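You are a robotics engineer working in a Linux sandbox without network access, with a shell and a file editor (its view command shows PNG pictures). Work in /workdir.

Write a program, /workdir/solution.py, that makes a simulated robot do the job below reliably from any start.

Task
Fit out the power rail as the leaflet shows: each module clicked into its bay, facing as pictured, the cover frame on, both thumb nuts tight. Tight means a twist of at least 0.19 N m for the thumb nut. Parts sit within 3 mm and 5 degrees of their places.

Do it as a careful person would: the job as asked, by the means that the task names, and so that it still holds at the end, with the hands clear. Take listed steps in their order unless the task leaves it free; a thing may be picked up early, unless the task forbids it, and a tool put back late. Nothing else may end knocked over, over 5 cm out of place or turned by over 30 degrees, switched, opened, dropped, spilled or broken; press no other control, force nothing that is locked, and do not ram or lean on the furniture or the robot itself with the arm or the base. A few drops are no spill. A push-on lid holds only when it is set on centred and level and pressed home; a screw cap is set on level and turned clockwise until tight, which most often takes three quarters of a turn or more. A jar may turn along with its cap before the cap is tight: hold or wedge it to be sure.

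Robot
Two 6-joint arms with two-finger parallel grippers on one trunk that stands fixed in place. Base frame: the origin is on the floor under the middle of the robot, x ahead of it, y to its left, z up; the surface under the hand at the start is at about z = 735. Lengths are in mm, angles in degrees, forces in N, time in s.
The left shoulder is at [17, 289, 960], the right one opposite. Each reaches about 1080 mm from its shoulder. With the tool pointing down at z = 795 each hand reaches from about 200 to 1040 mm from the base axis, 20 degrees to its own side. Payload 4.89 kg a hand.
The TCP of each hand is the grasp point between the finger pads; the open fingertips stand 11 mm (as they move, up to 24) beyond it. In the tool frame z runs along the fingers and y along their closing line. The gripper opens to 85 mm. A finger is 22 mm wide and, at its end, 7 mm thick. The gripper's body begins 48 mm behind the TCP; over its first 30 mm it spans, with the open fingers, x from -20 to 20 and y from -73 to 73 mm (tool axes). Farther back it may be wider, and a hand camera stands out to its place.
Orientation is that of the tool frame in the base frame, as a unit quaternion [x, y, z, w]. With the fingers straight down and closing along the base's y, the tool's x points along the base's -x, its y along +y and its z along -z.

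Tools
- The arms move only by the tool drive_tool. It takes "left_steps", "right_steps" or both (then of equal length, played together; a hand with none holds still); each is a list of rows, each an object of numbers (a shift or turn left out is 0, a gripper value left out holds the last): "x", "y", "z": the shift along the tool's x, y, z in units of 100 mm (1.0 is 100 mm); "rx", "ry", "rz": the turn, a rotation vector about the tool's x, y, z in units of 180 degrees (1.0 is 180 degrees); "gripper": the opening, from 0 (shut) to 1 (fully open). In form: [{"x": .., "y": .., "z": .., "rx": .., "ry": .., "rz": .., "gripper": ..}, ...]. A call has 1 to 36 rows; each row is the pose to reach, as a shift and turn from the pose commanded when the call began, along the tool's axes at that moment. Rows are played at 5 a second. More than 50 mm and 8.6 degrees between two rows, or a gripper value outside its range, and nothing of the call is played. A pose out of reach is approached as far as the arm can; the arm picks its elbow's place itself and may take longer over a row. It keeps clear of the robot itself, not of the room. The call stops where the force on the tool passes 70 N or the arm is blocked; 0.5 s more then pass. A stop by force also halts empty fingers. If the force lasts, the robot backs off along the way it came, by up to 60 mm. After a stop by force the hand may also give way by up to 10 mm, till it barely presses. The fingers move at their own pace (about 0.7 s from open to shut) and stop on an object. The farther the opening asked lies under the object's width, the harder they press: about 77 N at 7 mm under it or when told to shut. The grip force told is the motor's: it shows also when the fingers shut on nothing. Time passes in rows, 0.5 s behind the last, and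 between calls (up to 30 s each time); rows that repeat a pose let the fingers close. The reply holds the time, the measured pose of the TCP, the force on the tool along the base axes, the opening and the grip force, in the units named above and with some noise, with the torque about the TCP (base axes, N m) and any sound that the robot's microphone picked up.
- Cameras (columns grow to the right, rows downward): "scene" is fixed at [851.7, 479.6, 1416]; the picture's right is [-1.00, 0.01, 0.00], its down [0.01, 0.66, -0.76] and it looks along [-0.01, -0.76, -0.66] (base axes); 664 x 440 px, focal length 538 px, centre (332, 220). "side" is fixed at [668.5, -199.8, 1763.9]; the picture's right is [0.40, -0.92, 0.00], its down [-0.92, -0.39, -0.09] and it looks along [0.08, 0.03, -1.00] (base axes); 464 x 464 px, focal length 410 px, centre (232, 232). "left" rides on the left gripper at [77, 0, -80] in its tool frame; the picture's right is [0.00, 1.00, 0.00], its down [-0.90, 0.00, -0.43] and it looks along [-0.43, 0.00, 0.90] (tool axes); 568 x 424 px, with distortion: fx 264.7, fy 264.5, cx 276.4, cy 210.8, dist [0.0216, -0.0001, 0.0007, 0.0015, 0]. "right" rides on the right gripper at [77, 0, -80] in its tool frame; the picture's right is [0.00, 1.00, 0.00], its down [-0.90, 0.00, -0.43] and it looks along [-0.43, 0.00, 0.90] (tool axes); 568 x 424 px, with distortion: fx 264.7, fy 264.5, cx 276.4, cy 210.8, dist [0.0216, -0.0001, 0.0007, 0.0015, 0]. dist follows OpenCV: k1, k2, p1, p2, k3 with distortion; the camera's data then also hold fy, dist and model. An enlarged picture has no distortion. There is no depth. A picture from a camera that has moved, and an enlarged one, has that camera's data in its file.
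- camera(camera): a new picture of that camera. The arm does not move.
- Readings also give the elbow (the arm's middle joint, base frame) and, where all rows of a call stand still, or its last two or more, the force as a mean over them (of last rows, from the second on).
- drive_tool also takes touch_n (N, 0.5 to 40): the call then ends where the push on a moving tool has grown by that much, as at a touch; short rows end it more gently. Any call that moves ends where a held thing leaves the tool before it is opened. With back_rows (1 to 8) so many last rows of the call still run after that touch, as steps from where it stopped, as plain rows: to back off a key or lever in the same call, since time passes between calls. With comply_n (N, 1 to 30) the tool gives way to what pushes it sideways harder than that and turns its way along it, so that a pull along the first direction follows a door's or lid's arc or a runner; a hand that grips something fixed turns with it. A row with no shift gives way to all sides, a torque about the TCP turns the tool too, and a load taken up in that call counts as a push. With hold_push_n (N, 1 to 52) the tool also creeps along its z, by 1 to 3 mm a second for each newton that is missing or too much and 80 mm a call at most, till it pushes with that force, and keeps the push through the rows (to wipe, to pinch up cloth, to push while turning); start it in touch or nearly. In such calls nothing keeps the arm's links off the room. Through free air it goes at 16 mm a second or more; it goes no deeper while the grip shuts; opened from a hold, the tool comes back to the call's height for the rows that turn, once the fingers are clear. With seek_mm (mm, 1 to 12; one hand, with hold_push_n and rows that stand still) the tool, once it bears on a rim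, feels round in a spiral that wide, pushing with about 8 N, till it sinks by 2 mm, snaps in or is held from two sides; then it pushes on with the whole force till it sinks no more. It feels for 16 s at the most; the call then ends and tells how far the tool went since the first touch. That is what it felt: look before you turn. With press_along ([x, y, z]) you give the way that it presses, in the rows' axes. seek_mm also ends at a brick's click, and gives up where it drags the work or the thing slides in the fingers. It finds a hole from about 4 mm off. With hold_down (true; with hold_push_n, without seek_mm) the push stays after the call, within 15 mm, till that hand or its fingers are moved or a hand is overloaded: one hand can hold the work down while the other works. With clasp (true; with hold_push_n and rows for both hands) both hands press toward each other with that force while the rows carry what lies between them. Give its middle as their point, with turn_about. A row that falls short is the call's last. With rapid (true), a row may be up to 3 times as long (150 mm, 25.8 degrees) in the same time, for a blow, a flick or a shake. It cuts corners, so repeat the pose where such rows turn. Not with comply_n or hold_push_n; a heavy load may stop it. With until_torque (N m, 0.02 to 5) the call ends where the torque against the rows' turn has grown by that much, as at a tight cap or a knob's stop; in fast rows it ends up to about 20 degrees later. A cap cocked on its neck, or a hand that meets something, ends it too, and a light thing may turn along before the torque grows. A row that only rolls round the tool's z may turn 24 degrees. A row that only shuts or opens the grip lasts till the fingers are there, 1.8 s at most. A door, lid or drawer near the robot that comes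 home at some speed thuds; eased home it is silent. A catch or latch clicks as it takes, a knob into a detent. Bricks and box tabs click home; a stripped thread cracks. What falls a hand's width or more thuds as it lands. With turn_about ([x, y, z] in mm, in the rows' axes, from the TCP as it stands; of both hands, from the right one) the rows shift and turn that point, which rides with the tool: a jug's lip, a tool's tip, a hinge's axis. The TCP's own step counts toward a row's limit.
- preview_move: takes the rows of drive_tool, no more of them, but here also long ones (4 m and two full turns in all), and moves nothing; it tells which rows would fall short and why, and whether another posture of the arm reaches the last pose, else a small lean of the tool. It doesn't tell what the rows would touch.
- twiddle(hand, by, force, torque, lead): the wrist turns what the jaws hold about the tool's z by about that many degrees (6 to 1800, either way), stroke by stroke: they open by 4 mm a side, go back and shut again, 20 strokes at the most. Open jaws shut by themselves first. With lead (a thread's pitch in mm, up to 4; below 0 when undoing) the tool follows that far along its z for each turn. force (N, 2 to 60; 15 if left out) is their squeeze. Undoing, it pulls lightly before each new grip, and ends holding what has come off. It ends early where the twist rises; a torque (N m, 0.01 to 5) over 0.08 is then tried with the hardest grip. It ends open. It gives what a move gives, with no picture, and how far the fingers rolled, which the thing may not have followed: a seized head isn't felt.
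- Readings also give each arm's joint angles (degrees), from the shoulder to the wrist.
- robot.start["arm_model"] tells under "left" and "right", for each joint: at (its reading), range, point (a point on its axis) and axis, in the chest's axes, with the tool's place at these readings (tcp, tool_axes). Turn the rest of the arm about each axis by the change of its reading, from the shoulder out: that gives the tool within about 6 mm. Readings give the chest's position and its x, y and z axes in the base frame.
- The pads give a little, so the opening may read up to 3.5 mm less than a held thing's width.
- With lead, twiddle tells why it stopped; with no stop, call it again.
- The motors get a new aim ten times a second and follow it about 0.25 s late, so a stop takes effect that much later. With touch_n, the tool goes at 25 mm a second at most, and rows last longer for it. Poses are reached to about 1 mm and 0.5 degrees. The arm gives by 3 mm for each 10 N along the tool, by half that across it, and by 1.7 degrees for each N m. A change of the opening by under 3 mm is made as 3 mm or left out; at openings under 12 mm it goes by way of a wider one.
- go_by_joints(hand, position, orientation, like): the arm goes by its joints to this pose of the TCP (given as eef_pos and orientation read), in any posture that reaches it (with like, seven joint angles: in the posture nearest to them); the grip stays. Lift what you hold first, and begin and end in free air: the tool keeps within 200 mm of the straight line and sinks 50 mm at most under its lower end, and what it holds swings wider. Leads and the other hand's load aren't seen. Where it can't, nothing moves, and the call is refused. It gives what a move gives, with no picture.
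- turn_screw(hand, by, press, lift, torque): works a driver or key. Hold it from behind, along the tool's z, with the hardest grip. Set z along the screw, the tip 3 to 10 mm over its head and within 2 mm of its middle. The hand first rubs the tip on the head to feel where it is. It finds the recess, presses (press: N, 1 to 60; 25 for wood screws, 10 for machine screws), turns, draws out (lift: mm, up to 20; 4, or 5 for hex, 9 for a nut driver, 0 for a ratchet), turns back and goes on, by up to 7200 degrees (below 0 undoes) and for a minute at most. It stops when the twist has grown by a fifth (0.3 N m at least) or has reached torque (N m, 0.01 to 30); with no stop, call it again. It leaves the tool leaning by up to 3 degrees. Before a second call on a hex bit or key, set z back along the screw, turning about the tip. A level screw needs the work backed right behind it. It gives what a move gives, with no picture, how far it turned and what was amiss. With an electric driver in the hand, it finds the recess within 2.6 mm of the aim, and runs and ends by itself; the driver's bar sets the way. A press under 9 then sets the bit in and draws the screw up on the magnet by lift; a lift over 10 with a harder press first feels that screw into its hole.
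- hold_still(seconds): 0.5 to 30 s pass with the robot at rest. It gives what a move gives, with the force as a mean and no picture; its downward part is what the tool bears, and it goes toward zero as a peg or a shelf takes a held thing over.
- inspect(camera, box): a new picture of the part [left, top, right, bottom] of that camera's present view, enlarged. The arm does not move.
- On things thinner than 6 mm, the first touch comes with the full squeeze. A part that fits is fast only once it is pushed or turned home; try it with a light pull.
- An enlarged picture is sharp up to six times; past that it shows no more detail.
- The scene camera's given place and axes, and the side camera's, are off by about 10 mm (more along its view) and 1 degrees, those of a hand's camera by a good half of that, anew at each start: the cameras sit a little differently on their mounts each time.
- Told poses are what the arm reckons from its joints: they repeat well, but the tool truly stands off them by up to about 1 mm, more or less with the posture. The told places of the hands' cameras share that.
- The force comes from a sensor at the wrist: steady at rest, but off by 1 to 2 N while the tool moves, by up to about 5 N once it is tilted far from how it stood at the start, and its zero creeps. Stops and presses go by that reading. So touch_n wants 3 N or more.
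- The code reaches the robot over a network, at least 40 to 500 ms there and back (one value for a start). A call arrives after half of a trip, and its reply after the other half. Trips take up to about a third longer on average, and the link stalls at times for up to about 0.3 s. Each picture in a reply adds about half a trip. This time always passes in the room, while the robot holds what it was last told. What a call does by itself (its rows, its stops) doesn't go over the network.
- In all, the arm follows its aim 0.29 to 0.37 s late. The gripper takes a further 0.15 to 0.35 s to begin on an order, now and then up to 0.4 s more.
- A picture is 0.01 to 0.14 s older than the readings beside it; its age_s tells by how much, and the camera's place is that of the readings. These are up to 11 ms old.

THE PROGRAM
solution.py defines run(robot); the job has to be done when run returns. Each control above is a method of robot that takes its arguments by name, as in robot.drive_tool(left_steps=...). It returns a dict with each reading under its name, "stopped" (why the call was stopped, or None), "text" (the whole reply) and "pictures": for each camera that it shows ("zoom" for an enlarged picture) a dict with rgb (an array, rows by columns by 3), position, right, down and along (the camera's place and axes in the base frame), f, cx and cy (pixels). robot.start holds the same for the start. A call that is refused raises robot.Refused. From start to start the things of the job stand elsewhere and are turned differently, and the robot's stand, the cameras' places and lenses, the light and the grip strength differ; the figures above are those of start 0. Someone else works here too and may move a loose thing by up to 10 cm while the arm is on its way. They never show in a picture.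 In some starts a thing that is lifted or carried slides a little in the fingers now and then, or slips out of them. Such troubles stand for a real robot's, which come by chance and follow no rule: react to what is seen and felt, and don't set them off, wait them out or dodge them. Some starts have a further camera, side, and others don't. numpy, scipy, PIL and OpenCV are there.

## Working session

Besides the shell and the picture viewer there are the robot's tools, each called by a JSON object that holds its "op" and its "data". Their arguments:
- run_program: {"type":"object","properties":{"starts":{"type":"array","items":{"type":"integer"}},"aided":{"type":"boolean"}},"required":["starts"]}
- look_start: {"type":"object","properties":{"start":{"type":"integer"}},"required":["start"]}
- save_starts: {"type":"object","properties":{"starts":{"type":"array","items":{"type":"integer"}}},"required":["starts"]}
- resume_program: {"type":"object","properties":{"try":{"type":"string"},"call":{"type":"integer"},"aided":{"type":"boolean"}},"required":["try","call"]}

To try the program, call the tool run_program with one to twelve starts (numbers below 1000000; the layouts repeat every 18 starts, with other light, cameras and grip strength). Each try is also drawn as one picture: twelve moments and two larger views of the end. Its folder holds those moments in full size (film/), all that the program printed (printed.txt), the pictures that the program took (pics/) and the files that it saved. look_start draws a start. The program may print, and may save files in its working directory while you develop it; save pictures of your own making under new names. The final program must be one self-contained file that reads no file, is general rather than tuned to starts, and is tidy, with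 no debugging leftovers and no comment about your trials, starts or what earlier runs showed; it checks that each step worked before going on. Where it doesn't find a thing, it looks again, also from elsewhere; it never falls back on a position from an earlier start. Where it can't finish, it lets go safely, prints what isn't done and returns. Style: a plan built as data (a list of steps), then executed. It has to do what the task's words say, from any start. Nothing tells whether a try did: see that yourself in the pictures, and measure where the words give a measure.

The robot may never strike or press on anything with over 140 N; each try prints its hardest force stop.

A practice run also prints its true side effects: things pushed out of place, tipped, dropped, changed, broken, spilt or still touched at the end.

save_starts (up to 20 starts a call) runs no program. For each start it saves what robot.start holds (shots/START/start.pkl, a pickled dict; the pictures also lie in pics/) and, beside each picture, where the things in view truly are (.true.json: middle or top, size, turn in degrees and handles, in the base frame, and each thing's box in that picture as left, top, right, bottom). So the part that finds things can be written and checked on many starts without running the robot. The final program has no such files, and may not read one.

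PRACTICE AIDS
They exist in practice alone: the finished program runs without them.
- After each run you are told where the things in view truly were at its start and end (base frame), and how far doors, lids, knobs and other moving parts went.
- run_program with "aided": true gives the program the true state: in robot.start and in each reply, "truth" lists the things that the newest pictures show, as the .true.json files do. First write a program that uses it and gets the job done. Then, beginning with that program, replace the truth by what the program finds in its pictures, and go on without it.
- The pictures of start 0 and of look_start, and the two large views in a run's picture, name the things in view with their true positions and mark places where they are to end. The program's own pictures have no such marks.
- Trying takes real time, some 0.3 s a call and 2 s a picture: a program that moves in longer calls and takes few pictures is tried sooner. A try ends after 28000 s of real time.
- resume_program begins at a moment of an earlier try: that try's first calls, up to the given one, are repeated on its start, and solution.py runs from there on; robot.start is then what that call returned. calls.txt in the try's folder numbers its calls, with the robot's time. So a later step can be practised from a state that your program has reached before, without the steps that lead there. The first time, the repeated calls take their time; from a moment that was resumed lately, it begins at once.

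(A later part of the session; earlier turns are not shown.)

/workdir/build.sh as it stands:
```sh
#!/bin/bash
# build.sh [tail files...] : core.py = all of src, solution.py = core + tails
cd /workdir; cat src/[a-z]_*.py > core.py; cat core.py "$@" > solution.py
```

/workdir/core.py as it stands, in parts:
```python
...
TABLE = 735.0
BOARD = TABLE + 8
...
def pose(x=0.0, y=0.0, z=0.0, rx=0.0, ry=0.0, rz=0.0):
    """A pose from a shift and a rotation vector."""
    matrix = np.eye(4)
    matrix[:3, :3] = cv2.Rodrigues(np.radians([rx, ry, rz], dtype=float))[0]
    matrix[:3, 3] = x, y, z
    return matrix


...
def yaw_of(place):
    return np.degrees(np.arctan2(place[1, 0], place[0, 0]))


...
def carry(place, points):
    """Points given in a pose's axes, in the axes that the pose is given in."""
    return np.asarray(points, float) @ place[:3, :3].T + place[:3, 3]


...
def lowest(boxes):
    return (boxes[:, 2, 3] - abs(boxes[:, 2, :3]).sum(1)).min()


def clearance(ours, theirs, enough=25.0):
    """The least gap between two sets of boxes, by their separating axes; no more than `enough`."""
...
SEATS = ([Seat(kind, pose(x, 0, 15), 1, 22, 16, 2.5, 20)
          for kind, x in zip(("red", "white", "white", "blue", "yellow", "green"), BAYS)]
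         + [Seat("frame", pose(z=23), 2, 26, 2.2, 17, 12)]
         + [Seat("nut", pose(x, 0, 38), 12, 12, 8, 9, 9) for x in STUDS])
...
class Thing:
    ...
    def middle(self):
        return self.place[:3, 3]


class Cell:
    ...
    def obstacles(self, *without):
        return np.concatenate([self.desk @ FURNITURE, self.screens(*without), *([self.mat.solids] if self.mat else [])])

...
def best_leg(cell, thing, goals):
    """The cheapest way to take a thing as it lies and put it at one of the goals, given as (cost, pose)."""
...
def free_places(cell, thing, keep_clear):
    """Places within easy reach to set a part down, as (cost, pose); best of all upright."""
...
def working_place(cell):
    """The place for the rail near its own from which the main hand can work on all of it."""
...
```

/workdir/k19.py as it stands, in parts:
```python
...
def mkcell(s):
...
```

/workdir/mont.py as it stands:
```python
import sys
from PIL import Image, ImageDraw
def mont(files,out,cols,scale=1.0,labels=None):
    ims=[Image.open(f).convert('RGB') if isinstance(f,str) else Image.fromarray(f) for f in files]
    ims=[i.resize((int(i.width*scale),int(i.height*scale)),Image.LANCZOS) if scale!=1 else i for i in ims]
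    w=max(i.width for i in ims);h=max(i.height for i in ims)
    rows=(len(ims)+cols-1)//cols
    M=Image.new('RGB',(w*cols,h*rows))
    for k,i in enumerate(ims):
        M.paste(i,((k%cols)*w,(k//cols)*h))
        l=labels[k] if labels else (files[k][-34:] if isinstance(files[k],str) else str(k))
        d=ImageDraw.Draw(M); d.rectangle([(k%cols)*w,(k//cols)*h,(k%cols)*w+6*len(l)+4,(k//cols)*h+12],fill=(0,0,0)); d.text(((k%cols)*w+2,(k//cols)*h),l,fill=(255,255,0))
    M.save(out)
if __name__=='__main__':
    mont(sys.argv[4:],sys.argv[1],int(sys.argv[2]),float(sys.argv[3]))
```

{"op": "run_program", "data": {"starts": [2016,2017,2018,2019,2020,2021,2022,2023,2024,2025,2032,2033]}}

```text
start 2016: the program ran to its end; ended at 1444 s after 687 calls; force stops 0; side effects: none; picture: runs/021_start2016/film.png
truly, at the start (base frame, mm): power rail middle [923.0, -165.0, 772.0], turned -90.0 degrees; cover frame middle [1033.0, -165.0, 750.0], turned -90.0 degrees; red switch module middle [667.0, -238.0, 754.0], turned -70.0 degrees; white outlet module middle [811.0, -27.0, 762.0], turned -96.0 degrees; white outlet module middle [975.0, -420.0, 762.0], turned -81.0 degrees; blue charger module middle [734.0, -380.0, 759.0], turned -125.0 degrees; yellow network module middle [865.0, 81.0, 762.0], turned -1.0 degrees; green video module middle [750.0, 61.0, 762.0], turned 108.0 degrees; thumb nut middle [757.0, -159.0, 751.0], turned 2.0 degrees; thumb nut middle [814.0, -486.0, 743.0], turned -24.0 degrees; red porch middle [788.0, 162.0, 761.0], turned -90.0 degrees; mast middle [783.0, 233.0, 768.0], turned 0.0 degrees
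truly, at the end (base frame, mm): power rail middle [923.0, -166.0, 772.0], turned -90.0 degrees; cover frame middle [923.0, -166.0, 782.0], turned -90.0 degrees; red switch module middle [923.0, -46.0, 774.0], turned -90.0 degrees; white outlet module middle [923.0, -94.0, 774.0], turned -90.0 degrees; white outlet module middle [923.0, -142.0, 774.0], turned -91.0 degrees; blue charger module middle [923.0, -190.0, 774.0], turned -90.0 degrees; yellow network module middle [923.0, -238.0, 774.0], turned -91.0 degrees; green video module middle [923.0, -286.0, 774.0], turned -91.0 degrees; thumb nut middle [924.0, -6.0, 797.0], turned 97.0 degrees; thumb nut middle [922.0, -326.0, 797.0], turned 77.0 degrees
click in the second white outlet module: the white part has slipped in the fingers
The power rail is fitted out.

start 2017: the program ran to its end; ended at 1457 s after 653 calls; force stops 0; side effects: none; picture: runs/021_start2017/film.png
truly, at the start (base frame, mm): power rail middle [923.0, -215.0, 772.0], turned -90.0 degrees; cover frame middle [1033.0, -215.0, 750.0], turned -90.0 degrees; red switch module middle [816.0, -72.0, 762.0], turned -90.0 degrees; white outlet module middle [847.0, 18.0, 762.0], turned -107.0 degrees; white outlet module middle [769.0, -492.0, 759.0], turned -164.0 degrees; blue charger module middle [930.0, -545.0, 754.0], turned -160.0 degrees; yellow network module middle [817.0, -199.0, 762.0], turned -25.0 degrees; green video module middle [736.0, -319.0, 760.0], turned 144.0 degrees; thumb nut middle [791.0, 1.0, 751.0], turned 87.0 degrees; thumb nut middle [1014.0, -471.0, 751.0], turned 131.0 degrees; red porch middle [788.0, 112.0, 761.0], turned -90.0 degrees; mast middle [783.0, 183.0, 768.0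], turned 0.0 degrees; site sign middle [818.0, 245.0, 762.0], turned -90.0 degrees; model tree middle [818.0, 315.0, 769.0], turned -90.0 degrees; white roof middle [856.0, 183.0, 748.0], turned -90.0 degrees; green roof middle [866.0, 102.0, 748.0], turned -90.0 degrees
truly, at the end (base frame, mm): power rail middle [911.0, -259.0, 772.0], turned -87.0 degrees; cover frame middle [912.0, -259.0, 782.0], turned 93.0 degrees; red switch module middle [906.0, -139.0, 774.0], turned -87.0 degrees; white outlet module middle [908.0, -187.0, 774.0], turned -87.0 degrees; white outlet module middle [910.0, -235.0, 774.0], turned -88.0 degrees; blue charger module middle [912.0, -283.0, 774.0], turned -87.0 degrees; yellow network module middle [915.0, -331.0, 774.0], turned -87.0 degrees; green video module middle [917.0, -379.0, 774.0], turned -87.0 degrees; thumb nut middle [904.0, -99.0, 797.0], turned 177.0 degrees; thumb nut middle [1009.0, -489.0, 748.0], turned 177.0 degrees; beige work board middle [919.0, -215.0, 739.0], turned -90.0 degrees; power rail leaflet middle [1189.0, -215.0, 868.0], turned -90.0 degrees
click in the yellow network module: the yellow part has slipped in the fingers
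tighten the second thumb nut: the nut part has slipped in the fingers
tighten the second thumb nut: the nut part can't be taken where it lies
tighten the second thumb nut: the nut part can't be taken where it lies
tighten the second thumb nut: the nut part can't be taken where it lies
tighten the second thumb nut: the nut part can't be taken where it lies
tighten the second thumb nut: the nut part can't be taken where it lies
tighten the second thumb nut: the nut part can't be taken where it lies
tighten the second thumb nut: the nut part can't be taken where it lies
Not done: tighten the second thumb nut; put the rail back; take the hands away

start 2018: the program ran to its end; ended at 1442 s after 685 calls; force stops 0; side effects: none; picture: runs/021_start2018/film.png
truly, at the start (base frame, mm): power rail middle [923.0, -165.0, 772.0], turned -90.0 degrees; cover frame middle [1033.0, -165.0, 750.0], turned -90.0 degrees; red switch module middle [770.0, -162.0, 762.0], turned 82.0 degrees; white outlet module middle [843.0, 68.0, 762.0], turned 138.0 degrees; white outlet module middle [922.0, -403.0, 762.0], turned 99.0 degrees; blue charger module middle [883.0, -517.0, 754.0], turned 171.0 degrees; yellow network module middle [728.0, -78.0, 758.0], turned -169.0 degrees; green video module middle [817.0, -375.0, 762.0], turned 33.0 degrees; thumb nut middle [664.0, -53.0, 743.0], turned -34.0 degrees; thumb nut middle [977.0, -496.0, 743.0], turned -159.0 degrees; red porch middle [788.0, 162.0, 761.0], turned -90.0 degrees; mast middle [783.0, 233.0, 768.0], turned 0.0 degrees; site sign middle [818.0, 295.0, 762.0], turned -90.0 degrees; green roof middle [866.0, 152.0, 748.0], turned -90.0 degrees; white roof middle [856.0, 233.0, 748.0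], turned -90.0 degrees; model tree middle [818.0, 365.0, 769.0], turned -90.0 degrees
truly, at the end (base frame, mm): power rail middle [922.0, -165.0, 772.0], turned -90.0 degrees; cover frame middle [922.0, -164.0, 782.0], turned -90.0 degrees; red switch module middle [922.0, -45.0, 774.0], turned -90.0 degrees; white outlet module middle [922.0, -93.0, 774.0], turned -90.0 degrees; white outlet module middle [922.0, -141.0, 774.0], turned -90.0 degrees; blue charger module middle [922.0, -189.0, 774.0], turned -90.0 degrees; yellow network module middle [923.0, -237.0, 774.0], turned -89.0 degrees; green video module middle [923.0, -285.0, 774.0], turned -90.0 degrees; thumb nut middle [922.0, -5.0, 797.0], turned 30.0 degrees; thumb nut middle [923.0, -325.0, 797.0], turned -30.0 degrees
click in the blue charger module: the blue part has slipped in the fingers
tighten the first thumb nut: the nut part has slipped in the fingers
The power rail is fitted out.

start 2019: the program ran to its end; ended at 1202 s after 574 calls; force stops 0; side effects: none; picture: runs/021_start2019/film.png
truly, at the start (base frame, mm): power rail middle [923.0, -215.0, 772.0], turned -90.0 degrees; cover frame middle [1007.0, -156.0, 750.0], turned 90.0 degrees; red switch module middle [826.0, -166.0, 762.0], turned -17.0 degrees; white outlet module middle [739.0, -124.0, 760.0], turned -53.0 degrees; white outlet module middle [682.0, -308.0, 754.0], turned -39.0 degrees; blue charger module middle [736.0, -426.0, 760.0], turned 166.0 degrees; yellow network module middle [829.0, -33.0, 762.0], turned 83.0 degrees; green video module middle [703.0, -230.0, 754.0], turned -70.0 degrees; thumb nut middle [771.0, -16.0, 751.0], turned -160.0 degrees; thumb nut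 middle [936.0, -552.0, 743.0], turned 168.0 degrees; red porch middle [788.0, 112.0, 761.0], turned -90.0 degrees; mast middle [783.0, 183.0, 768.0], turned 0.0 degrees; site sign middle [818.0, 245.0, 762.0], turned -90.0 degrees; green roof middle [866.0, 102.0, 748.0], turned -90.0 degrees; white roof middle [856.0, 183.0, 748.0], turned -90.0 degrees; model tree middle [818.0, 315.0, 769.0], turned -90.0 degrees
truly, at the end (base frame, mm): power rail middle [923.0, -216.0, 772.0], turned -90.0 degrees; cover frame middle [923.0, -215.0, 782.0], turned -90.0 degrees; red switch module middle [923.0, -96.0, 774.0], turned -90.0 degrees; white outlet module middle [923.0, -144.0, 774.0], turned -90.0 degrees; white outlet module middle [923.0, -192.0, 774.0], turned -90.0 degrees; blue charger module middle [923.0, -240.0, 774.0], turned -90.0 degrees; yellow network module middle [923.0, -288.0, 774.0], turned -90.0 degrees; green video module middle [923.0, -336.0, 774.0], turned -90.0 degrees; thumb nut middle [923.0, -56.0, 797.0], turned -69.0 degrees; thumb nut middle [923.0, -376.0, 797.0], turned -48.0 degrees
The power rail is fitted out.

start 2020: the program ran to its end; ended at 1201 s after 545 calls; force stops 0; side effects: none; picture: runs/021_start2020/film.png
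truly, at the start (base frame, mm): power rail middle [923.0, -265.0, 772.0], turned -90.0 degrees; cover frame middle [1033.0, -265.0, 750.0], turned -90.0 degrees; red switch module middle [831.0, -253.0, 762.0], turned 11.0 degrees; white outlet module middle [796.0, -30.0, 762.0], turned 35.0 degrees; white outlet module middle [928.0, -562.0, 754.0], turned -127.0 degrees; blue charger module middle [668.0, -200.0, 754.0], turned -97.0 degrees; yellow network module middle [737.0, -236.0, 760.0], turned 129.0 degrees; green video module middle [990.0, -30.0, 762.0], turned -29.0 degrees; thumb nut middle [673.0, -141.0, 743.0], turned 72.0 degrees; thumb nut middle [724.0, -479.0, 743.0], turned -78.0 degrees; red porch middle [788.0, 62.0, 761.0], turned -90.0 degrees; mast middle [783.0, 133.0, 768.0], turned 0.0 degrees; site sign middle [818.0, 195.0, 762.0], turned -90.0 degrees; green roof middle [866.0, 52.0, 748.0], turned -90.0 degrees; white roof middle [856.0, 133.0, 748.0], turned -90.0 degrees
truly, at the end (base frame, mm): power rail middle [923.0, -265.0, 772.0], turned -90.0 degrees; cover frame middle [923.0, -264.0, 782.0], turned 90.0 degrees; red switch module middle [924.0, -145.0, 774.0], turned -90.0 degrees; white outlet module middle [923.0, -193.0, 774.0], turned -91.0 degrees; white outlet module middle [923.0, -241.0, 774.0], turned -90.0 degrees; blue charger module middle [923.0, -289.0, 774.0], turned -90.0 degrees; yellow network module middle [923.0, -337.0, 774.0], turned -90.0 degrees; green video module middle [922.0, -385.0, 774.0], turned -90.0 degrees; thumb nut middle [924.0, -105.0, 797.0], turned -88.0 degrees; thumb nut middle [922.0, -425.0, 797.0], turned -22.0 degrees
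The power rail is fitted out.

start 2021: the program ran to its end; ended at 1408 s after 596 calls; force stops 0; side effects: none; picture: runs/021_start2021/film.png
truly, at the start (base frame, mm): power rail middle [920.0, -107.0, 772.0], turned 87.0 degrees; cover frame middle [1033.0, -165.0, 750.0], turned -90.0 degrees; red switch module middle [722.0, -434.0, 758.0], turned -8.0 degrees; white outlet module middle [798.0, 78.0, 762.0], turned -1.0 degrees; white outlet module middle [819.0, -184.0, 762.0], turned -114.0 degrees; blue charger module middle [822.0, -255.0, 762.0], turned 11.0 degrees; yellow network module middle [701.0, -134.0, 754.0], turned -162.0 degrees; green video module middle [808.0, -66.0, 762.0], turned -61.0 degrees; thumb nut middle [648.0, 44.0, 743.0], turned -135.0 degrees; thumb nut middle [897.0, -382.0, 751.0], turned 165.0 degrees; red porch middle [788.0, 162.0, 761.0], turned -90.0 degrees; mast middle [783.0, 233.0, 768.0], turned 0.0 degrees; site sign middle [818.0, 295.0, 762.0], turned -90.0 degrees
truly, at the end (base frame, mm): power rail middle [921.0, -107.0, 772.0], turned 87.0 degrees; cover frame middle [921.0, -107.0, 782.0], turned 87.0 degrees; red switch module middle [915.0, -227.0, 774.0], turned 87.0 degrees; white outlet module middle [919.0, -131.0, 774.0], turned 87.0 degrees; white outlet module middle [917.0, -179.0, 774.0], turned 87.0 degrees; blue charger module middle [922.0, -83.0, 774.0], turned 87.0 degrees; yellow network module middle [924.0, -36.0, 774.0], turned 87.0 degrees; green video module middle [927.0, 12.0, 774.0], turned 87.0 degrees; thumb nut middle [929.0, 52.0, 797.0], turned -125.0 degrees; thumb nut middle [913.0, -267.0, 797.0], turned -73.0 degrees
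bring the rail within reach: the fingers didn't close on the blue part
The power rail is fitted out.

start 2022: the program ran to its end; ended at 1167 s after 558 calls; force stops 0; side effects: none; picture: runs/021_start2022/film.png
truly, at the start (base frame, mm): power rail middle [923.0, -165.0, 772.0], turned -90.0 degrees; cover frame middle [1033.0, -165.0, 750.0], turned -90.0 degrees; red switch module middle [787.0, -246.0, 762.0], turned 118.0 degrees; white outlet module middle [723.0, 13.0, 758.0], turned 94.0 degrees; white outlet module middle [949.0, -438.0, 760.0], turned 68.0 degrees; blue charger module middle [877.0, -405.0, 762.0], turned -47.0 degrees; yellow network module middle [791.0, 29.0, 762.0], turned -82.0 degrees; green video module middle [784.0, -163.0, 762.0], turned 59.0 degrees; thumb nut middle [871.0, 76.0, 751.0], turned -95.0 degrees; thumb nut middle [694.0, -290.0, 743.0], turned 74.0 degrees; red porch middle [788.0, 162.0, 761.0], turned -90.0 degrees; mast middle [783.0, 233.0, 768.0], turned 0.0 degrees; site sign middle [818.0, 295.0, 762.0], turned -90.0 degrees; green roof middle [866.0, 152.0, 748.0], turned -90.0 degrees; white roof middle [856.0, 233.0, 748.0], turned -90.0 degrees; model tree middle [818.0, 365.0, 769.0], turned -90.0 degrees
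truly, at the end (base frame, mm): power rail middle [923.0, -164.0, 772.0], turned -90.0 degrees; cover frame middle [923.0, -163.0, 782.0], turned -90.0 degrees; red switch module middle [924.0, -44.0, 774.0], turned -90.0 degrees; white outlet module middle [924.0, -92.0, 774.0], turned -90.0 degrees; white outlet module middle [923.0, -140.0, 774.0], turned -90.0 degrees; blue charger module middle [923.0, -188.0, 774.0], turned -90.0 degrees; yellow network module middle [923.0, -236.0, 774.0], turned -90.0 degrees; green video module middle [923.0, -284.0, 774.0], turned -90.0 degrees; thumb nut middle [924.0, -4.0, 797.0], turned 145.0 degrees; thumb nut middle [922.0, -324.0, 797.0], turned 87.0 degrees
The power rail is fitted out.

start 2023: the program ran to its end; ended at 1186 s after 553 calls; force stops 0; side effects: none; picture: runs/021_start2023/film.png
truly, at the start (base frame, mm): power rail middle [923.0, -165.0, 772.0], turned -90.0 degrees; cover frame middle [1033.0, -165.0, 750.0], turned -90.0 degrees; red switch module middle [711.0, -211.0, 754.0], turned -149.0 degrees; white outlet module middle [1019.0, 56.0, 762.0], turned -139.0 degrees; white outlet module middle [820.0, -405.0, 762.0], turned 20.0 degrees; blue charger module middle [788.0, -109.0, 762.0], turned 150.0 degrees; yellow network module middle [716.0, 2.0, 754.0], turned -66.0 degrees; green video module middle [737.0, -297.0, 760.0], turned 143.0 degrees; thumb nut middle [676.0, -124.0, 743.0], turned -98.0 degrees; thumb nut middle [803.0, -333.0, 751.0], turned 129.0 degrees; red porch middle [788.0, 162.0, 761.0], turned -90.0 degrees; mast middle [783.0, 233.0, 768.0], turned 0.0 degrees; green roof middle [866.0, 152.0, 748.0], turned -90.0 degrees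; site sign middle [818.0, 295.0, 762.0], turned -90.0 degrees; white roof middle [856.0, 233.0, 748.0], turned -90.0 degrees; model tree middle [818.0, 365.0, 769.0], turned -90.0 degrees
truly, at the end (base frame, mm): power rail middle [923.0, -165.0, 772.0], turned -90.0 degrees; cover frame middle [923.0, -165.0, 782.0], turned -90.0 degrees; red switch module middle [923.0, -45.0, 774.0], turned -90.0 degrees; white outlet module middle [923.0, -93.0, 774.0], turned -90.0 degrees; white outlet module middle [923.0, -141.0, 774.0], turned -90.0 degrees; blue charger module middle [923.0, -189.0, 774.0], turned -90.0 degrees; yellow network module middle [923.0, -237.0, 774.0], turned -90.0 degrees; green video module middle [923.0, -285.0, 774.0], turned -90.0 degrees; thumb nut middle [923.0, -5.0, 797.0], turned 76.0 degrees; thumb nut middle [923.0, -325.0, 797.0], turned -136.0 degrees
The power rail is fitted out.

start 2024: the program ran to its end; ended at 1469 s after 596 calls; force stops 0; side effects: none; picture: runs/021_start2024/film.png
truly, at the start (base frame, mm): power rail middle [923.0, -165.0, 772.0], turned -90.0 degrees; cover frame middle [1040.0, -267.0, 750.0], turned -92.0 degrees; red switch module middle [813.0, -195.0, 762.0], turned -36.0 degrees; white outlet module middle [1015.0, 26.0, 762.0], turned 38.0 degrees; white outlet module middle [682.0, -227.0, 754.0], turned -119.0 degrees; blue charger module middle [988.0, -505.0, 754.0], turned 163.0 degrees; yellow network module middle [765.0, -43.0, 762.0], turned -177.0 degrees; green video module middle [878.0, -381.0, 762.0], turned -95.0 degrees; thumb nut middle [855.0, 66.0, 751.0], turned 131.0 degrees; thumb nut middle [709.0, -94.0, 743.0], turned -136.0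 degrees; red porch middle [788.0, 162.0, 761.0], turned -90.0 degrees; mast middle [783.0, 233.0, 768.0], turned 0.0 degrees; site sign middle [818.0, 295.0, 762.0], turned -90.0 degrees; green roof middle [866.0, 152.0, 748.0], turned -90.0 degrees
truly, at the end (base frame, mm): power rail middle [923.0, -165.0, 772.0], turned -91.0 degrees; cover frame middle [923.0, -165.0, 782.0], turned 89.0 degrees; red switch module middle [925.0, -45.0, 774.0], turned -91.0 degrees; white outlet module middle [924.0, -93.0, 774.0], turned -91.0 degrees; white outlet module middle [924.0, -141.0, 774.0], turned -91.0 degrees; blue charger module middle [923.0, -189.0, 774.0], turned -91.0 degrees; yellow network module middle [922.0, -237.0, 774.0], turned -91.0 degrees; green video module middle [922.0, -285.0, 774.0], turned -91.0 degrees; thumb nut middle [926.0, -5.0, 797.0], turned 133.0 degrees; thumb nut middle [921.0, -325.0, 797.0], turned -150.0 degrees
The power rail is fitted out.

start 2025: the program ran to its end; ended at 1340 s after 563 calls; force stops 0; side effects: none; picture: runs/021_start2025/film.png
truly, at the start (base frame, mm): power rail middle [909.0, -182.0, 772.0], turned -87.0 degrees; cover frame middle [1019.0, -176.0, 750.0], turned -87.0 degrees; red switch module middle [772.0, -118.0, 762.0], turned 32.0 degrees; white outlet module middle [791.0, -14.0, 762.0], turned -156.0 degrees; white outlet module middle [824.0, -444.0, 762.0], turned 179.0 degrees; blue charger module middle [919.0, -466.0, 758.0], turned -135.0 degrees; yellow network module middle [707.0, -32.0, 759.0], turned 49.0 degrees; green video module middle [800.0, -229.0, 762.0], turned 49.0 degrees; thumb nut middle [850.0, 63.0, 751.0], turned -124.0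 degrees; thumb nut middle [741.0, -289.0, 751.0], turned 23.0 degrees; red porch middle [788.0, 162.0, 761.0], turned -90.0 degrees; mast middle [783.0, 233.0, 768.0], turned 0.0 degrees; site sign middle [818.0, 295.0, 762.0], turned -90.0 degrees; green roof middle [866.0, 152.0, 748.0], turned -90.0 degrees; white roof middle [856.0, 233.0, 748.0], turned -90.0 degrees; model tree middle [818.0, 365.0, 769.0], turned -90.0 degrees
truly, at the end (base frame, mm): power rail middle [909.0, -181.0, 772.0], turned -87.0 degrees; cover frame middle [909.0, -181.0, 782.0], turned -87.0 degrees; red switch module middle [902.0, -61.0, 774.0], turned -87.0 degrees; white outlet module middle [905.0, -109.0, 774.0], turned -87.0 degrees; white outlet module middle [908.0, -157.0, 774.0], turned -87.0 degrees; blue charger module middle [910.0, -205.0, 774.0], turned -87.0 degrees; yellow network module middle [913.0, -253.0, 774.0], turned -87.0 degrees; green video module middle [915.0, -301.0, 774.0], turned -87.0 degrees; thumb nut middle [900.0, -22.0, 797.0], turned -77.0 degrees; thumb nut middle [917.0, -341.0, 797.0], turned -2.0 degrees
The power rail is fitted out.

start 2032: the program ran to its end; ended at 1258 s after 582 calls; force stops 0; side effects: none; picture: runs/021_start2032/film.png
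truly, at the start (base frame, mm): power rail middle [923.0, -165.0, 772.0], turned -90.0 degrees; cover frame middle [1033.0, -165.0, 750.0], turned -90.0 degrees; red switch module middle [801.0, -104.0, 762.0], turned 69.0 degrees; white outlet module middle [850.0, 59.0, 762.0], turned 179.0 degrees; white outlet module middle [657.0, -199.0, 754.0], turned -169.0 degrees; blue charger module middle [999.0, -488.0, 754.0], turned 178.0 degrees; yellow network module middle [684.0, -46.0, 754.0], turned -98.0 degrees; green video module middle [996.0, 57.0, 762.0], turned -150.0 degrees; thumb nut middle [786.0, 46.0, 751.0], turned -22.0 degrees; thumb nut middle [734.0, -309.0, 747.0], turned 87.0 degrees; red porch middle [788.0, 162.0, 761.0], turned -90.0 degrees; mast middle [783.0, 233.0, 768.0], turned 0.0 degrees; site sign middle [818.0, 295.0, 762.0], turned -90.0 degrees; green roof middle [866.0, 152.0, 748.0], turned -90.0 degrees; white roof middle [856.0, 233.0, 748.0], turned -90.0 degrees; model tree middle [818.0, 365.0, 769.0], turned -90.0 degrees
truly, at the end (base frame, mm): power rail middle [923.0, -164.0, 772.0], turned -90.0 degrees; cover frame middle [924.0, -163.0, 782.0], turned 90.0 degrees; red switch module middle [924.0, -44.0, 774.0], turned -90.0 degrees; white outlet module middle [924.0, -92.0, 774.0], turned -90.0 degrees; white outlet module middle [923.0, -140.0, 774.0], turned -90.0 degrees; blue charger module middle [923.0, -188.0, 774.0], turned -91.0 degrees; yellow network module middle [923.0, -236.0, 774.0], turned -90.0 degrees; green video module middle [923.0, -284.0, 774.0], turned -90.0 degrees; thumb nut middle [924.0, -4.0, 797.0], turned -16.0 degrees; thumb nut middle [923.0, -324.0, 797.0], turned -74.0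 degrees
The power rail is fitted out.

start 2033: the program ran to its end; ended at 1494 s after 640 calls; force stops 0; side effects: none; picture: runs/021_start2033/film.png
truly, at the start (base frame, mm): power rail middle [923.0, -165.0, 772.0], turned -90.0 degrees; cover frame middle [1042.0, -268.0, 750.0], turned 89.0 degrees; red switch module middle [758.0, -291.0, 762.0], turned 47.0 degrees; white outlet module middle [939.0, 62.0, 762.0], turned -37.0 degrees; white outlet module middle [780.0, -463.0, 754.0], turned 29.0 degrees; blue charger module middle [931.0, -500.0, 754.0], turned -17.0 degrees; yellow network module middle [792.0, 55.0, 762.0], turned 11.0 degrees; green video module middle [760.0, -110.0, 762.0], turned 125.0 degrees; thumb nut middle [881.0, 43.0, 751.0], turned -80.0 degrees; thumb nut middle [751.0, -401.0, 751.0], turned -174.0 degrees; red porch middle [788.0, 162.0, 761.0], turned -90.0 degrees; mast middle [783.0, 233.0, 768.0], turned 0.0 degrees; site sign middle [818.0, 295.0, 762.0], turned -90.0 degrees; green roof middle [866.0, 152.0, 748.0], turned -90.0 degrees; white roof middle [856.0, 233.0, 748.0], turned -90.0 degrees; model tree middle [818.0, 365.0, 769.0], turned -90.0 degrees
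truly, at the end (base frame, mm): power rail middle [923.0, -164.0, 772.0], turned -90.0 degrees; cover frame middle [923.0, -164.0, 782.0], turned 90.0 degrees; red switch module middle [923.0, -44.0, 774.0], turned -90.0 degrees; white outlet module middle [923.0, -92.0, 774.0], turned -90.0 degrees; white outlet module middle [923.0, -140.0, 774.0], turned -90.0 degrees; blue charger module middle [923.0, -188.0, 774.0], turned -90.0 degrees; yellow network module middle [923.0, -236.0, 774.0], turned -90.0 degrees; green video module middle [923.0, -284.0, 774.0], turned -90.0 degrees; thumb nut middle [923.0, -4.0, 797.0], turned -48.0 degrees; thumb nut middle [923.0, -324.0, 797.0], turned 172.0 degrees
click in the first white outlet module: the white part is no longer where it was
click in the second white outlet module: the white part has slipped in the fingers
click in the yellow network module: the yellow part has slipped in the fingers
The power rail is fitted out.
```

```bash
cd /workdir && cmp solution.py final_candidate_1.py && ls runs/021_start2017 runs/021_start2017/pics | head -30; ls runs/021_start2017/pics | wc -l; sed -n '440,500p' runs/021_start2017/calls.txt | tr '\n' ';'
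```

```text
runs/021_start2017:
calls.txt
film
film.png
pics
printed.txt
solution.py

runs/021_start2017/pics:
000_left.json
000_left.png
000_right.json
000_right.png
000_scene.json
000_scene.png
000_side.json
000_side.png
004_right.json
004_right.png
007_right.json
007_right.png
009_right.json
009_right.png
012_right.json
012_right.png
016_right.json
016_right.png
019_right.json
019_right.png
022_right.json
362
440 1011.6 s drive_tool;441 1013.0 s drive_tool;442 1014.5 s drive_tool;443 1015.9 s drive_tool;444 1018.0 s drive_tool;445 1024.8 s drive_tool;446 1026.9 s drive_tool;447 1030.5 s drive_tool;448 1032.0 s drive_tool;449 1033.5 s drive_tool;450 1034.9 s drive_tool;451 1037.0 s drive_tool;452 1043.0 s drive_tool;453 1044.9 s drive_tool;454 1048.5 s drive_tool;455 1050.0 s drive_tool;456 1051.4 s drive_tool;457 1052.9 s drive_tool;458 1055.1 s drive_tool;459 1062.8 s drive_tool;460 1064.8 s drive_tool;461 1068.5 s drive_tool;462 1069.9 s drive_tool;463 1071.4 s drive_tool;464 1072.8 s drive_tool;465 1074.9 s drive_tool;466 1080.9 s drive_tool;467 1083.0 s drive_tool;468 1086.6 s drive_tool;469 1088.1 s drive_tool;470 1089.5 s drive_tool;471 1091.0 s drive_tool;472 1093.0 s drive_tool;473 1094.1 s drive_tool;474 1096.4 s drive_tool;475 1097.7 s drive_tool;476 1099.2 s drive_tool;477 1100.6 s drive_tool;478 1102.1 s drive_tool;479 1104.3 s drive_tool;480 1105.6 s drive_tool;481 1106.8 s drive_tool;482 1108.1 s drive_tool;483 1109.3 s drive_tool;484 1110.6 s drive_tool;485 1112.6 s drive_tool;486 1114.1 s drive_tool;487 1114.3 s camera;488 1120.0 s drive_tool;489 1122.5 s drive_tool;490 1122.6 s inspect;491 1128.5 s drive_tool;492 1128.7 s inspect;493 1134.5 s drive_tool;494 1134.8 s camera;495 1136.4 s drive_tool;496 1140.6 s drive_tool;497 1142.0 s drive_tool;498 1143.5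 s drive_tool;499 1144.9 s drive_tool;500 1147.2 s drive_tool;
```

View /workdir/runs/021_start2017/film.png

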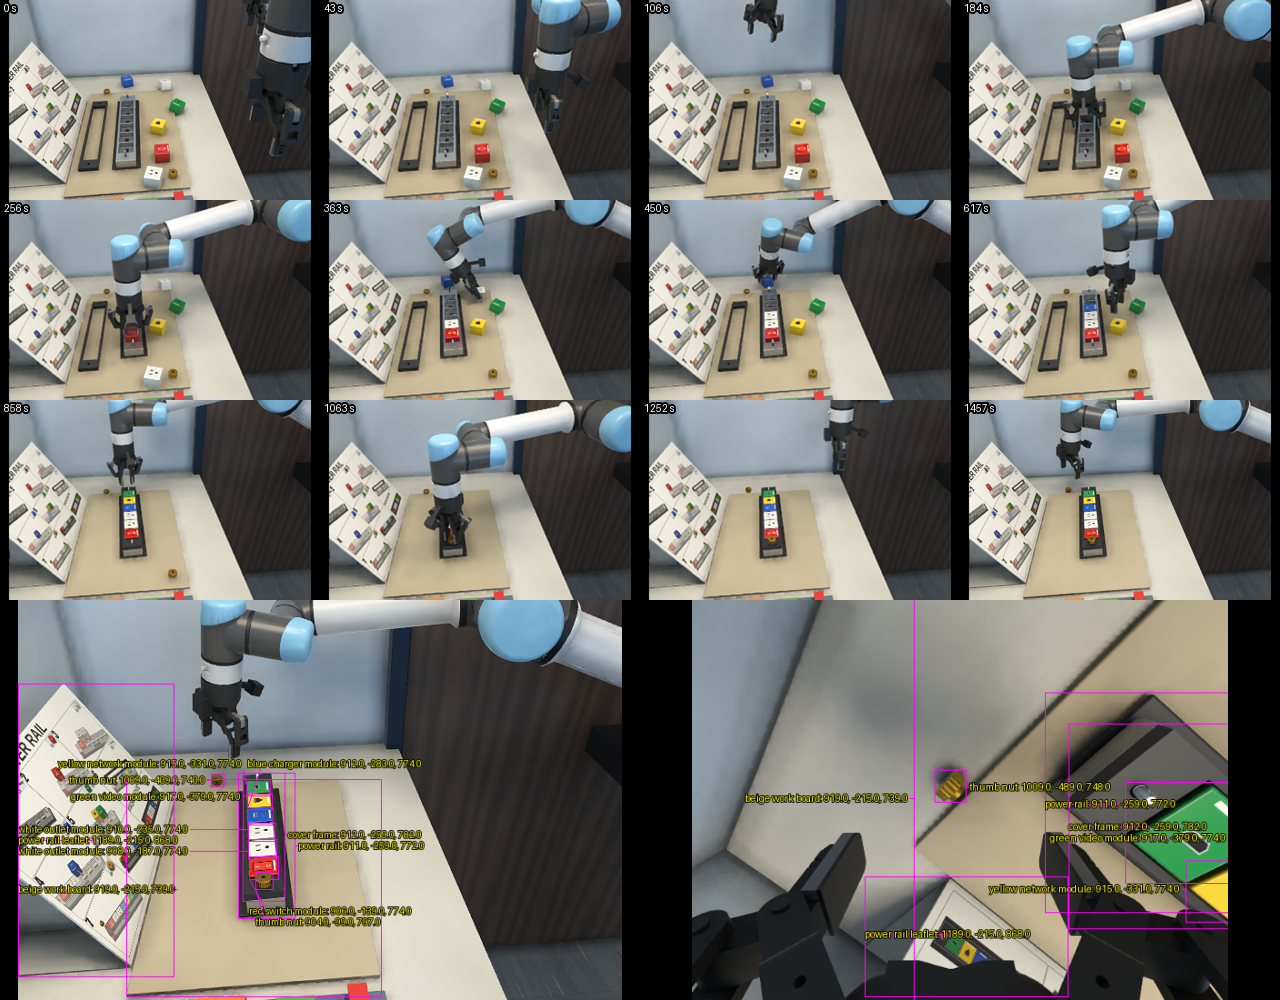

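```bash
cd /workdir && ls runs/021_start2017/pics/*.png | tail -4; F=($(ls runs/021_start2017/pics/*.png | tail -2)); G=$(ls runs/021_start2017/pics/49[0-9]*.png); python mont.py v/m2017.png 3 0.75 $G ${F[@]}; cat ${F[1]%.png}.json | head -c 600; sed -n '500,506p' runs/021_start2017/calls.txt
```

```text
runs/021_start2017/pics/702_right.png
runs/021_start2017/pics/704_right.png
runs/021_start2017/pics/706_zoom.png
runs/021_start2017/pics/708_zoom.png
{"position": [919.2, -513.3, 923.9], "right": [-0.6246, 0.7529, -0.2074], "down": [0.6344, 0.644, 0.4277], "along": [0.4556, 0.1355, -0.8799], "f": 527.5, "cx": 287.3, "cy": 232.0, "age_s": 0.039}500 1147.2 s drive_tool
501 1148.8 s drive_tool
502 1150.5 s hold_still
503 1152.5 s drive_tool
504 1154.4 s drive_tool
505 1158.5 s drive_tool
506 1158.7 s camerals: cannot access 'runs/021_start2017/pics/49[0-9]*.png': No such file or directory
```

View /workdir/v/m2017.png

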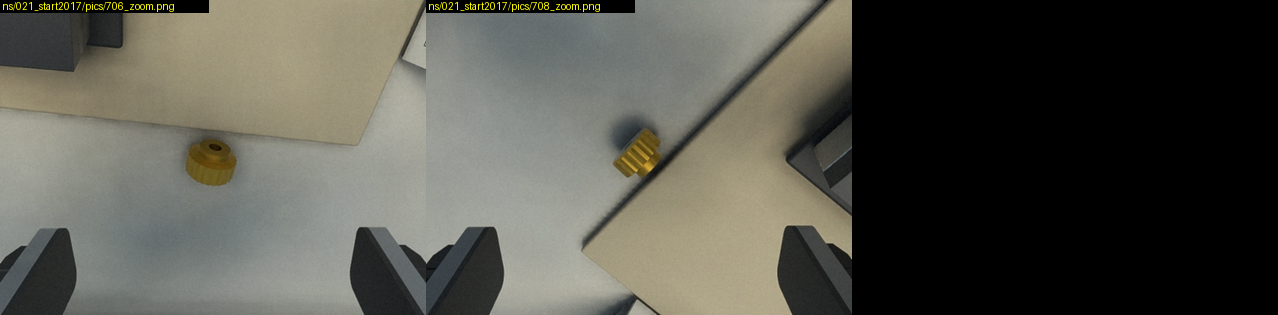

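```bash
cd /workdir && cat > k47.py <<'E'
# how often a dropped / moved part has no grasp
from k19 import *
import sys
def run(s,what,N):
    rng=np.random.default_rng(s); c=mkcell(s); c.rail.place=working_place(c); parts=list(c.loose)
    bad=[]; n=0; costs=[]
    if what=='nut':
        c.fitted=[Thing(q.kind,c.rail.place@q.pose) for q in SEATS[:7]]; cand=[t for t in parts if t.kind=='nut']; others=[]; R=45
    else:
        cand=[t for t in parts if t.kind not in('nut','frame')]; others=[t for t in parts if t.kind=='frame']; R=100 if what=='moved' else 40
    while n<N:
        t0=cand[rng.integers(len(cand))]; a=rng.uniform(0,6.283); r=R*np.sqrt(rng.uniform())
        if what=='nut': name,st=[('rim',pose(ry=90)),('rim',pose(ry=90)),('up',pose()),('down',pose(rx=180))][rng.integers(4)]
        elif what=='moved': name,st='up',pose()
        else: name,st=[('side',pose(ry=90)),('side',pose(rx=90)),('side',pose(rx=-90)),('down',pose(rx=180))][rng.integers(4)]
        P=pose(*(t0.middle[:2]+r*np.array([np.cos(a),np.sin(a)])),0,rz=rng.uniform(0,360))@st
        th=Thing(t0.kind,P); c.loose=[*others]
        ins=-max(abs(carry(inv(c.mat.place),P[:3,3])[:2])-(170,260))
        P[2,3]=(BOARD if ins>0 else TABLE)-lowest(P@th.shape.solids)
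        if clearance(th.solids,c.obstacles(),1)<-0.5 or carry(inv(c.desk),P[:3,3])[0]<25: continue
        c.loose=[th,*others]; n+=1
        leg=best_leg(c,th,free_places(c,th,()))
        if not leg.hand: bad.append((name,carry(inv(c.desk),P[:3,3])[:2].round().astype(int).tolist(),int(yaw_of(inv(c.desk)@P@inv(st)))%180))
    print(s,what,len(bad),'/',n,bad,flush=True)
for s in map(int,sys.argv[3:]): run(s,sys.argv[1],int(sys.argv[2]))
E
./build.sh; time (timeout 550 python k47.py nut 16 0 1 2 3 4 5 6 7 8 > /tmp/a.txt 2>&1 & timeout 550 python k47.py nut 16 9 10 11 12 13 14 15 16 17 > /tmp/b.txt 2>&1; wait); cat /tmp/a.txt /tmp/b.txt
```

```text
0 nut 2 / 16 [('down', [247, 118], 54), ('rim', [229, 88], 18)]
1 nut 4 / 16 [('rim', [429, 150], 163), ('rim', [406, 186], 94), ('rim', [429, 155], 29), ('rim', [459, 176], 80)]
2 nut 6 / 16 [('rim', [374, 138], 33), ('rim', [367, 71], 54), ('rim', [372, 73], 48), ('down', [374, 73], 67), ('rim', [413, 85], 70), ('rim', [401, 131], 40)]
3 nut 6 / 16 [('rim', [348, 133], 30), ('rim', [347, 51], 36), ('down', [321, 112], 52), ('rim', [344, 54], 25), ('down', [320, 68], 170), ('down', [348, 83], 132)]
4 nut 0 / 16 []
5 nut 0 / 16 []
6 nut 0 / 16 []
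7 nut 0 / 16 []
8 nut 3 / 16 [('rim', [235, 642], 53), ('rim', [259, 691], 4), ('rim', [241, 641], 48)]
9 nut 0 / 16 []
10 nut 4 / 16 [('rim', [375, 123], 170), ('rim', [385, 651], 89), ('down', [364, 117], 53), ('down', [375, 104], 107)]
11 nut 0 / 16 []
12 nut 9 / 16 [('rim', [388, 100], 64), ('rim', [374, 143], 41), ('rim', [391, 96], 67), ('rim', [378, 145], 59), ('rim', [386, 100], 37), ('down', [365, 71], 77), ('rim', [411, 92], 171), ('down', [340, 106], 68), ('down', [393, 123], 95)]
13 nut 3 / 16 [('down', [297, 115], 94), ('rim', [236, 173], 19), ('down', [301, 128], 67)]
14 nut 0 / 16 []
15 nut 0 / 16 []
16 nut 0 / 16 []
17 nut 1 / 16 [('down', [141, 221], 2)]
real	4m11.705s
user	8m6.146s
sys	0m0.130s
```

```bash
cd /workdir && cmp solution.py final_candidate_1.py && echo same && wc -l solution.py src/*.py && cat build.sh && cat k47.py
```

```text
same
  1713 solution.py
   130 src/a_geom.py
   166 src/b_shapes.py
   194 src/c_vision.py
   227 src/d_arm.py
   158 src/e_cell.py
   328 src/f_find.py
   132 src/g_plan.py
   378 src/h_job.py
  3426 total
#!/bin/bash
# build.sh [tail files...] : core.py = all of src, solution.py = core + tails
cd /workdir; cat src/[a-z]_*.py > core.py; cat core.py "$@" > solution.py
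# how often a dropped / moved part has no grasp
from k19 import *
import sys
def run(s,what,N):
    rng=np.random.default_rng(s); c=mkcell(s); c.rail.place=working_place(c); parts=list(c.loose)
    bad=[]; n=0; costs=[]
    if what=='nut':
        c.fitted=[Thing(q.kind,c.rail.place@q.pose) for q in SEATS[:7]]; cand=[t for t in parts if t.kind=='nut']; others=[]; R=45
    else:
        cand=[t for t in parts if t.kind not in('nut','frame')]; others=[t for t in parts if t.kind=='frame']; R=100 if what=='moved' else 40
    while n<N:
        t0=cand[rng.integers(len(cand))]; a=rng.uniform(0,6.283); r=R*np.sqrt(rng.uniform())
        if what=='nut': name,st=[('rim',pose(ry=90)),('rim',pose(ry=90)),('up',pose()),('down',pose(rx=180))][rng.integers(4)]
        elif what=='moved': name,st='up',pose()
        else: name,st=[('side',pose(ry=90)),('side',pose(rx=90)),('side',pose(rx=-90)),('down',pose(rx=180))][rng.integers(4)]
        P=pose(*(t0.middle[:2]+r*np.array([np.cos(a),np.sin(a)])),0,rz=rng.uniform(0,360))@st
        th=Thing(t0.kind,P); c.loose=[*others]
        ins=-max(abs(carry(inv(c.mat.place),P[:3,3])[:2])-(170,260))
        P[2,3]=(BOARD if ins>0 else TABLE)-lowest(P@th.shape.solids)
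        if clearance(th.solids,c.obstacles(),1)<-0.5 or carry(inv(c.desk),P[:3,3])[0]<25: continue
        c.loose=[th,*others]; n+=1
        leg=best_leg(c,th,free_places(c,th,()))
        if not leg.hand: bad.append((name,carry(inv(c.desk),P[:3,3])[:2].round().astype(int).tolist(),int(yaw_of(inv(c.desk)@P@inv(st)))%180))
    print(s,what,len(bad),'/',n,bad,flush=True)
for s in map(int,sys.argv[3:]): run(s,sys.argv[1],int(sys.argv[2]))
```

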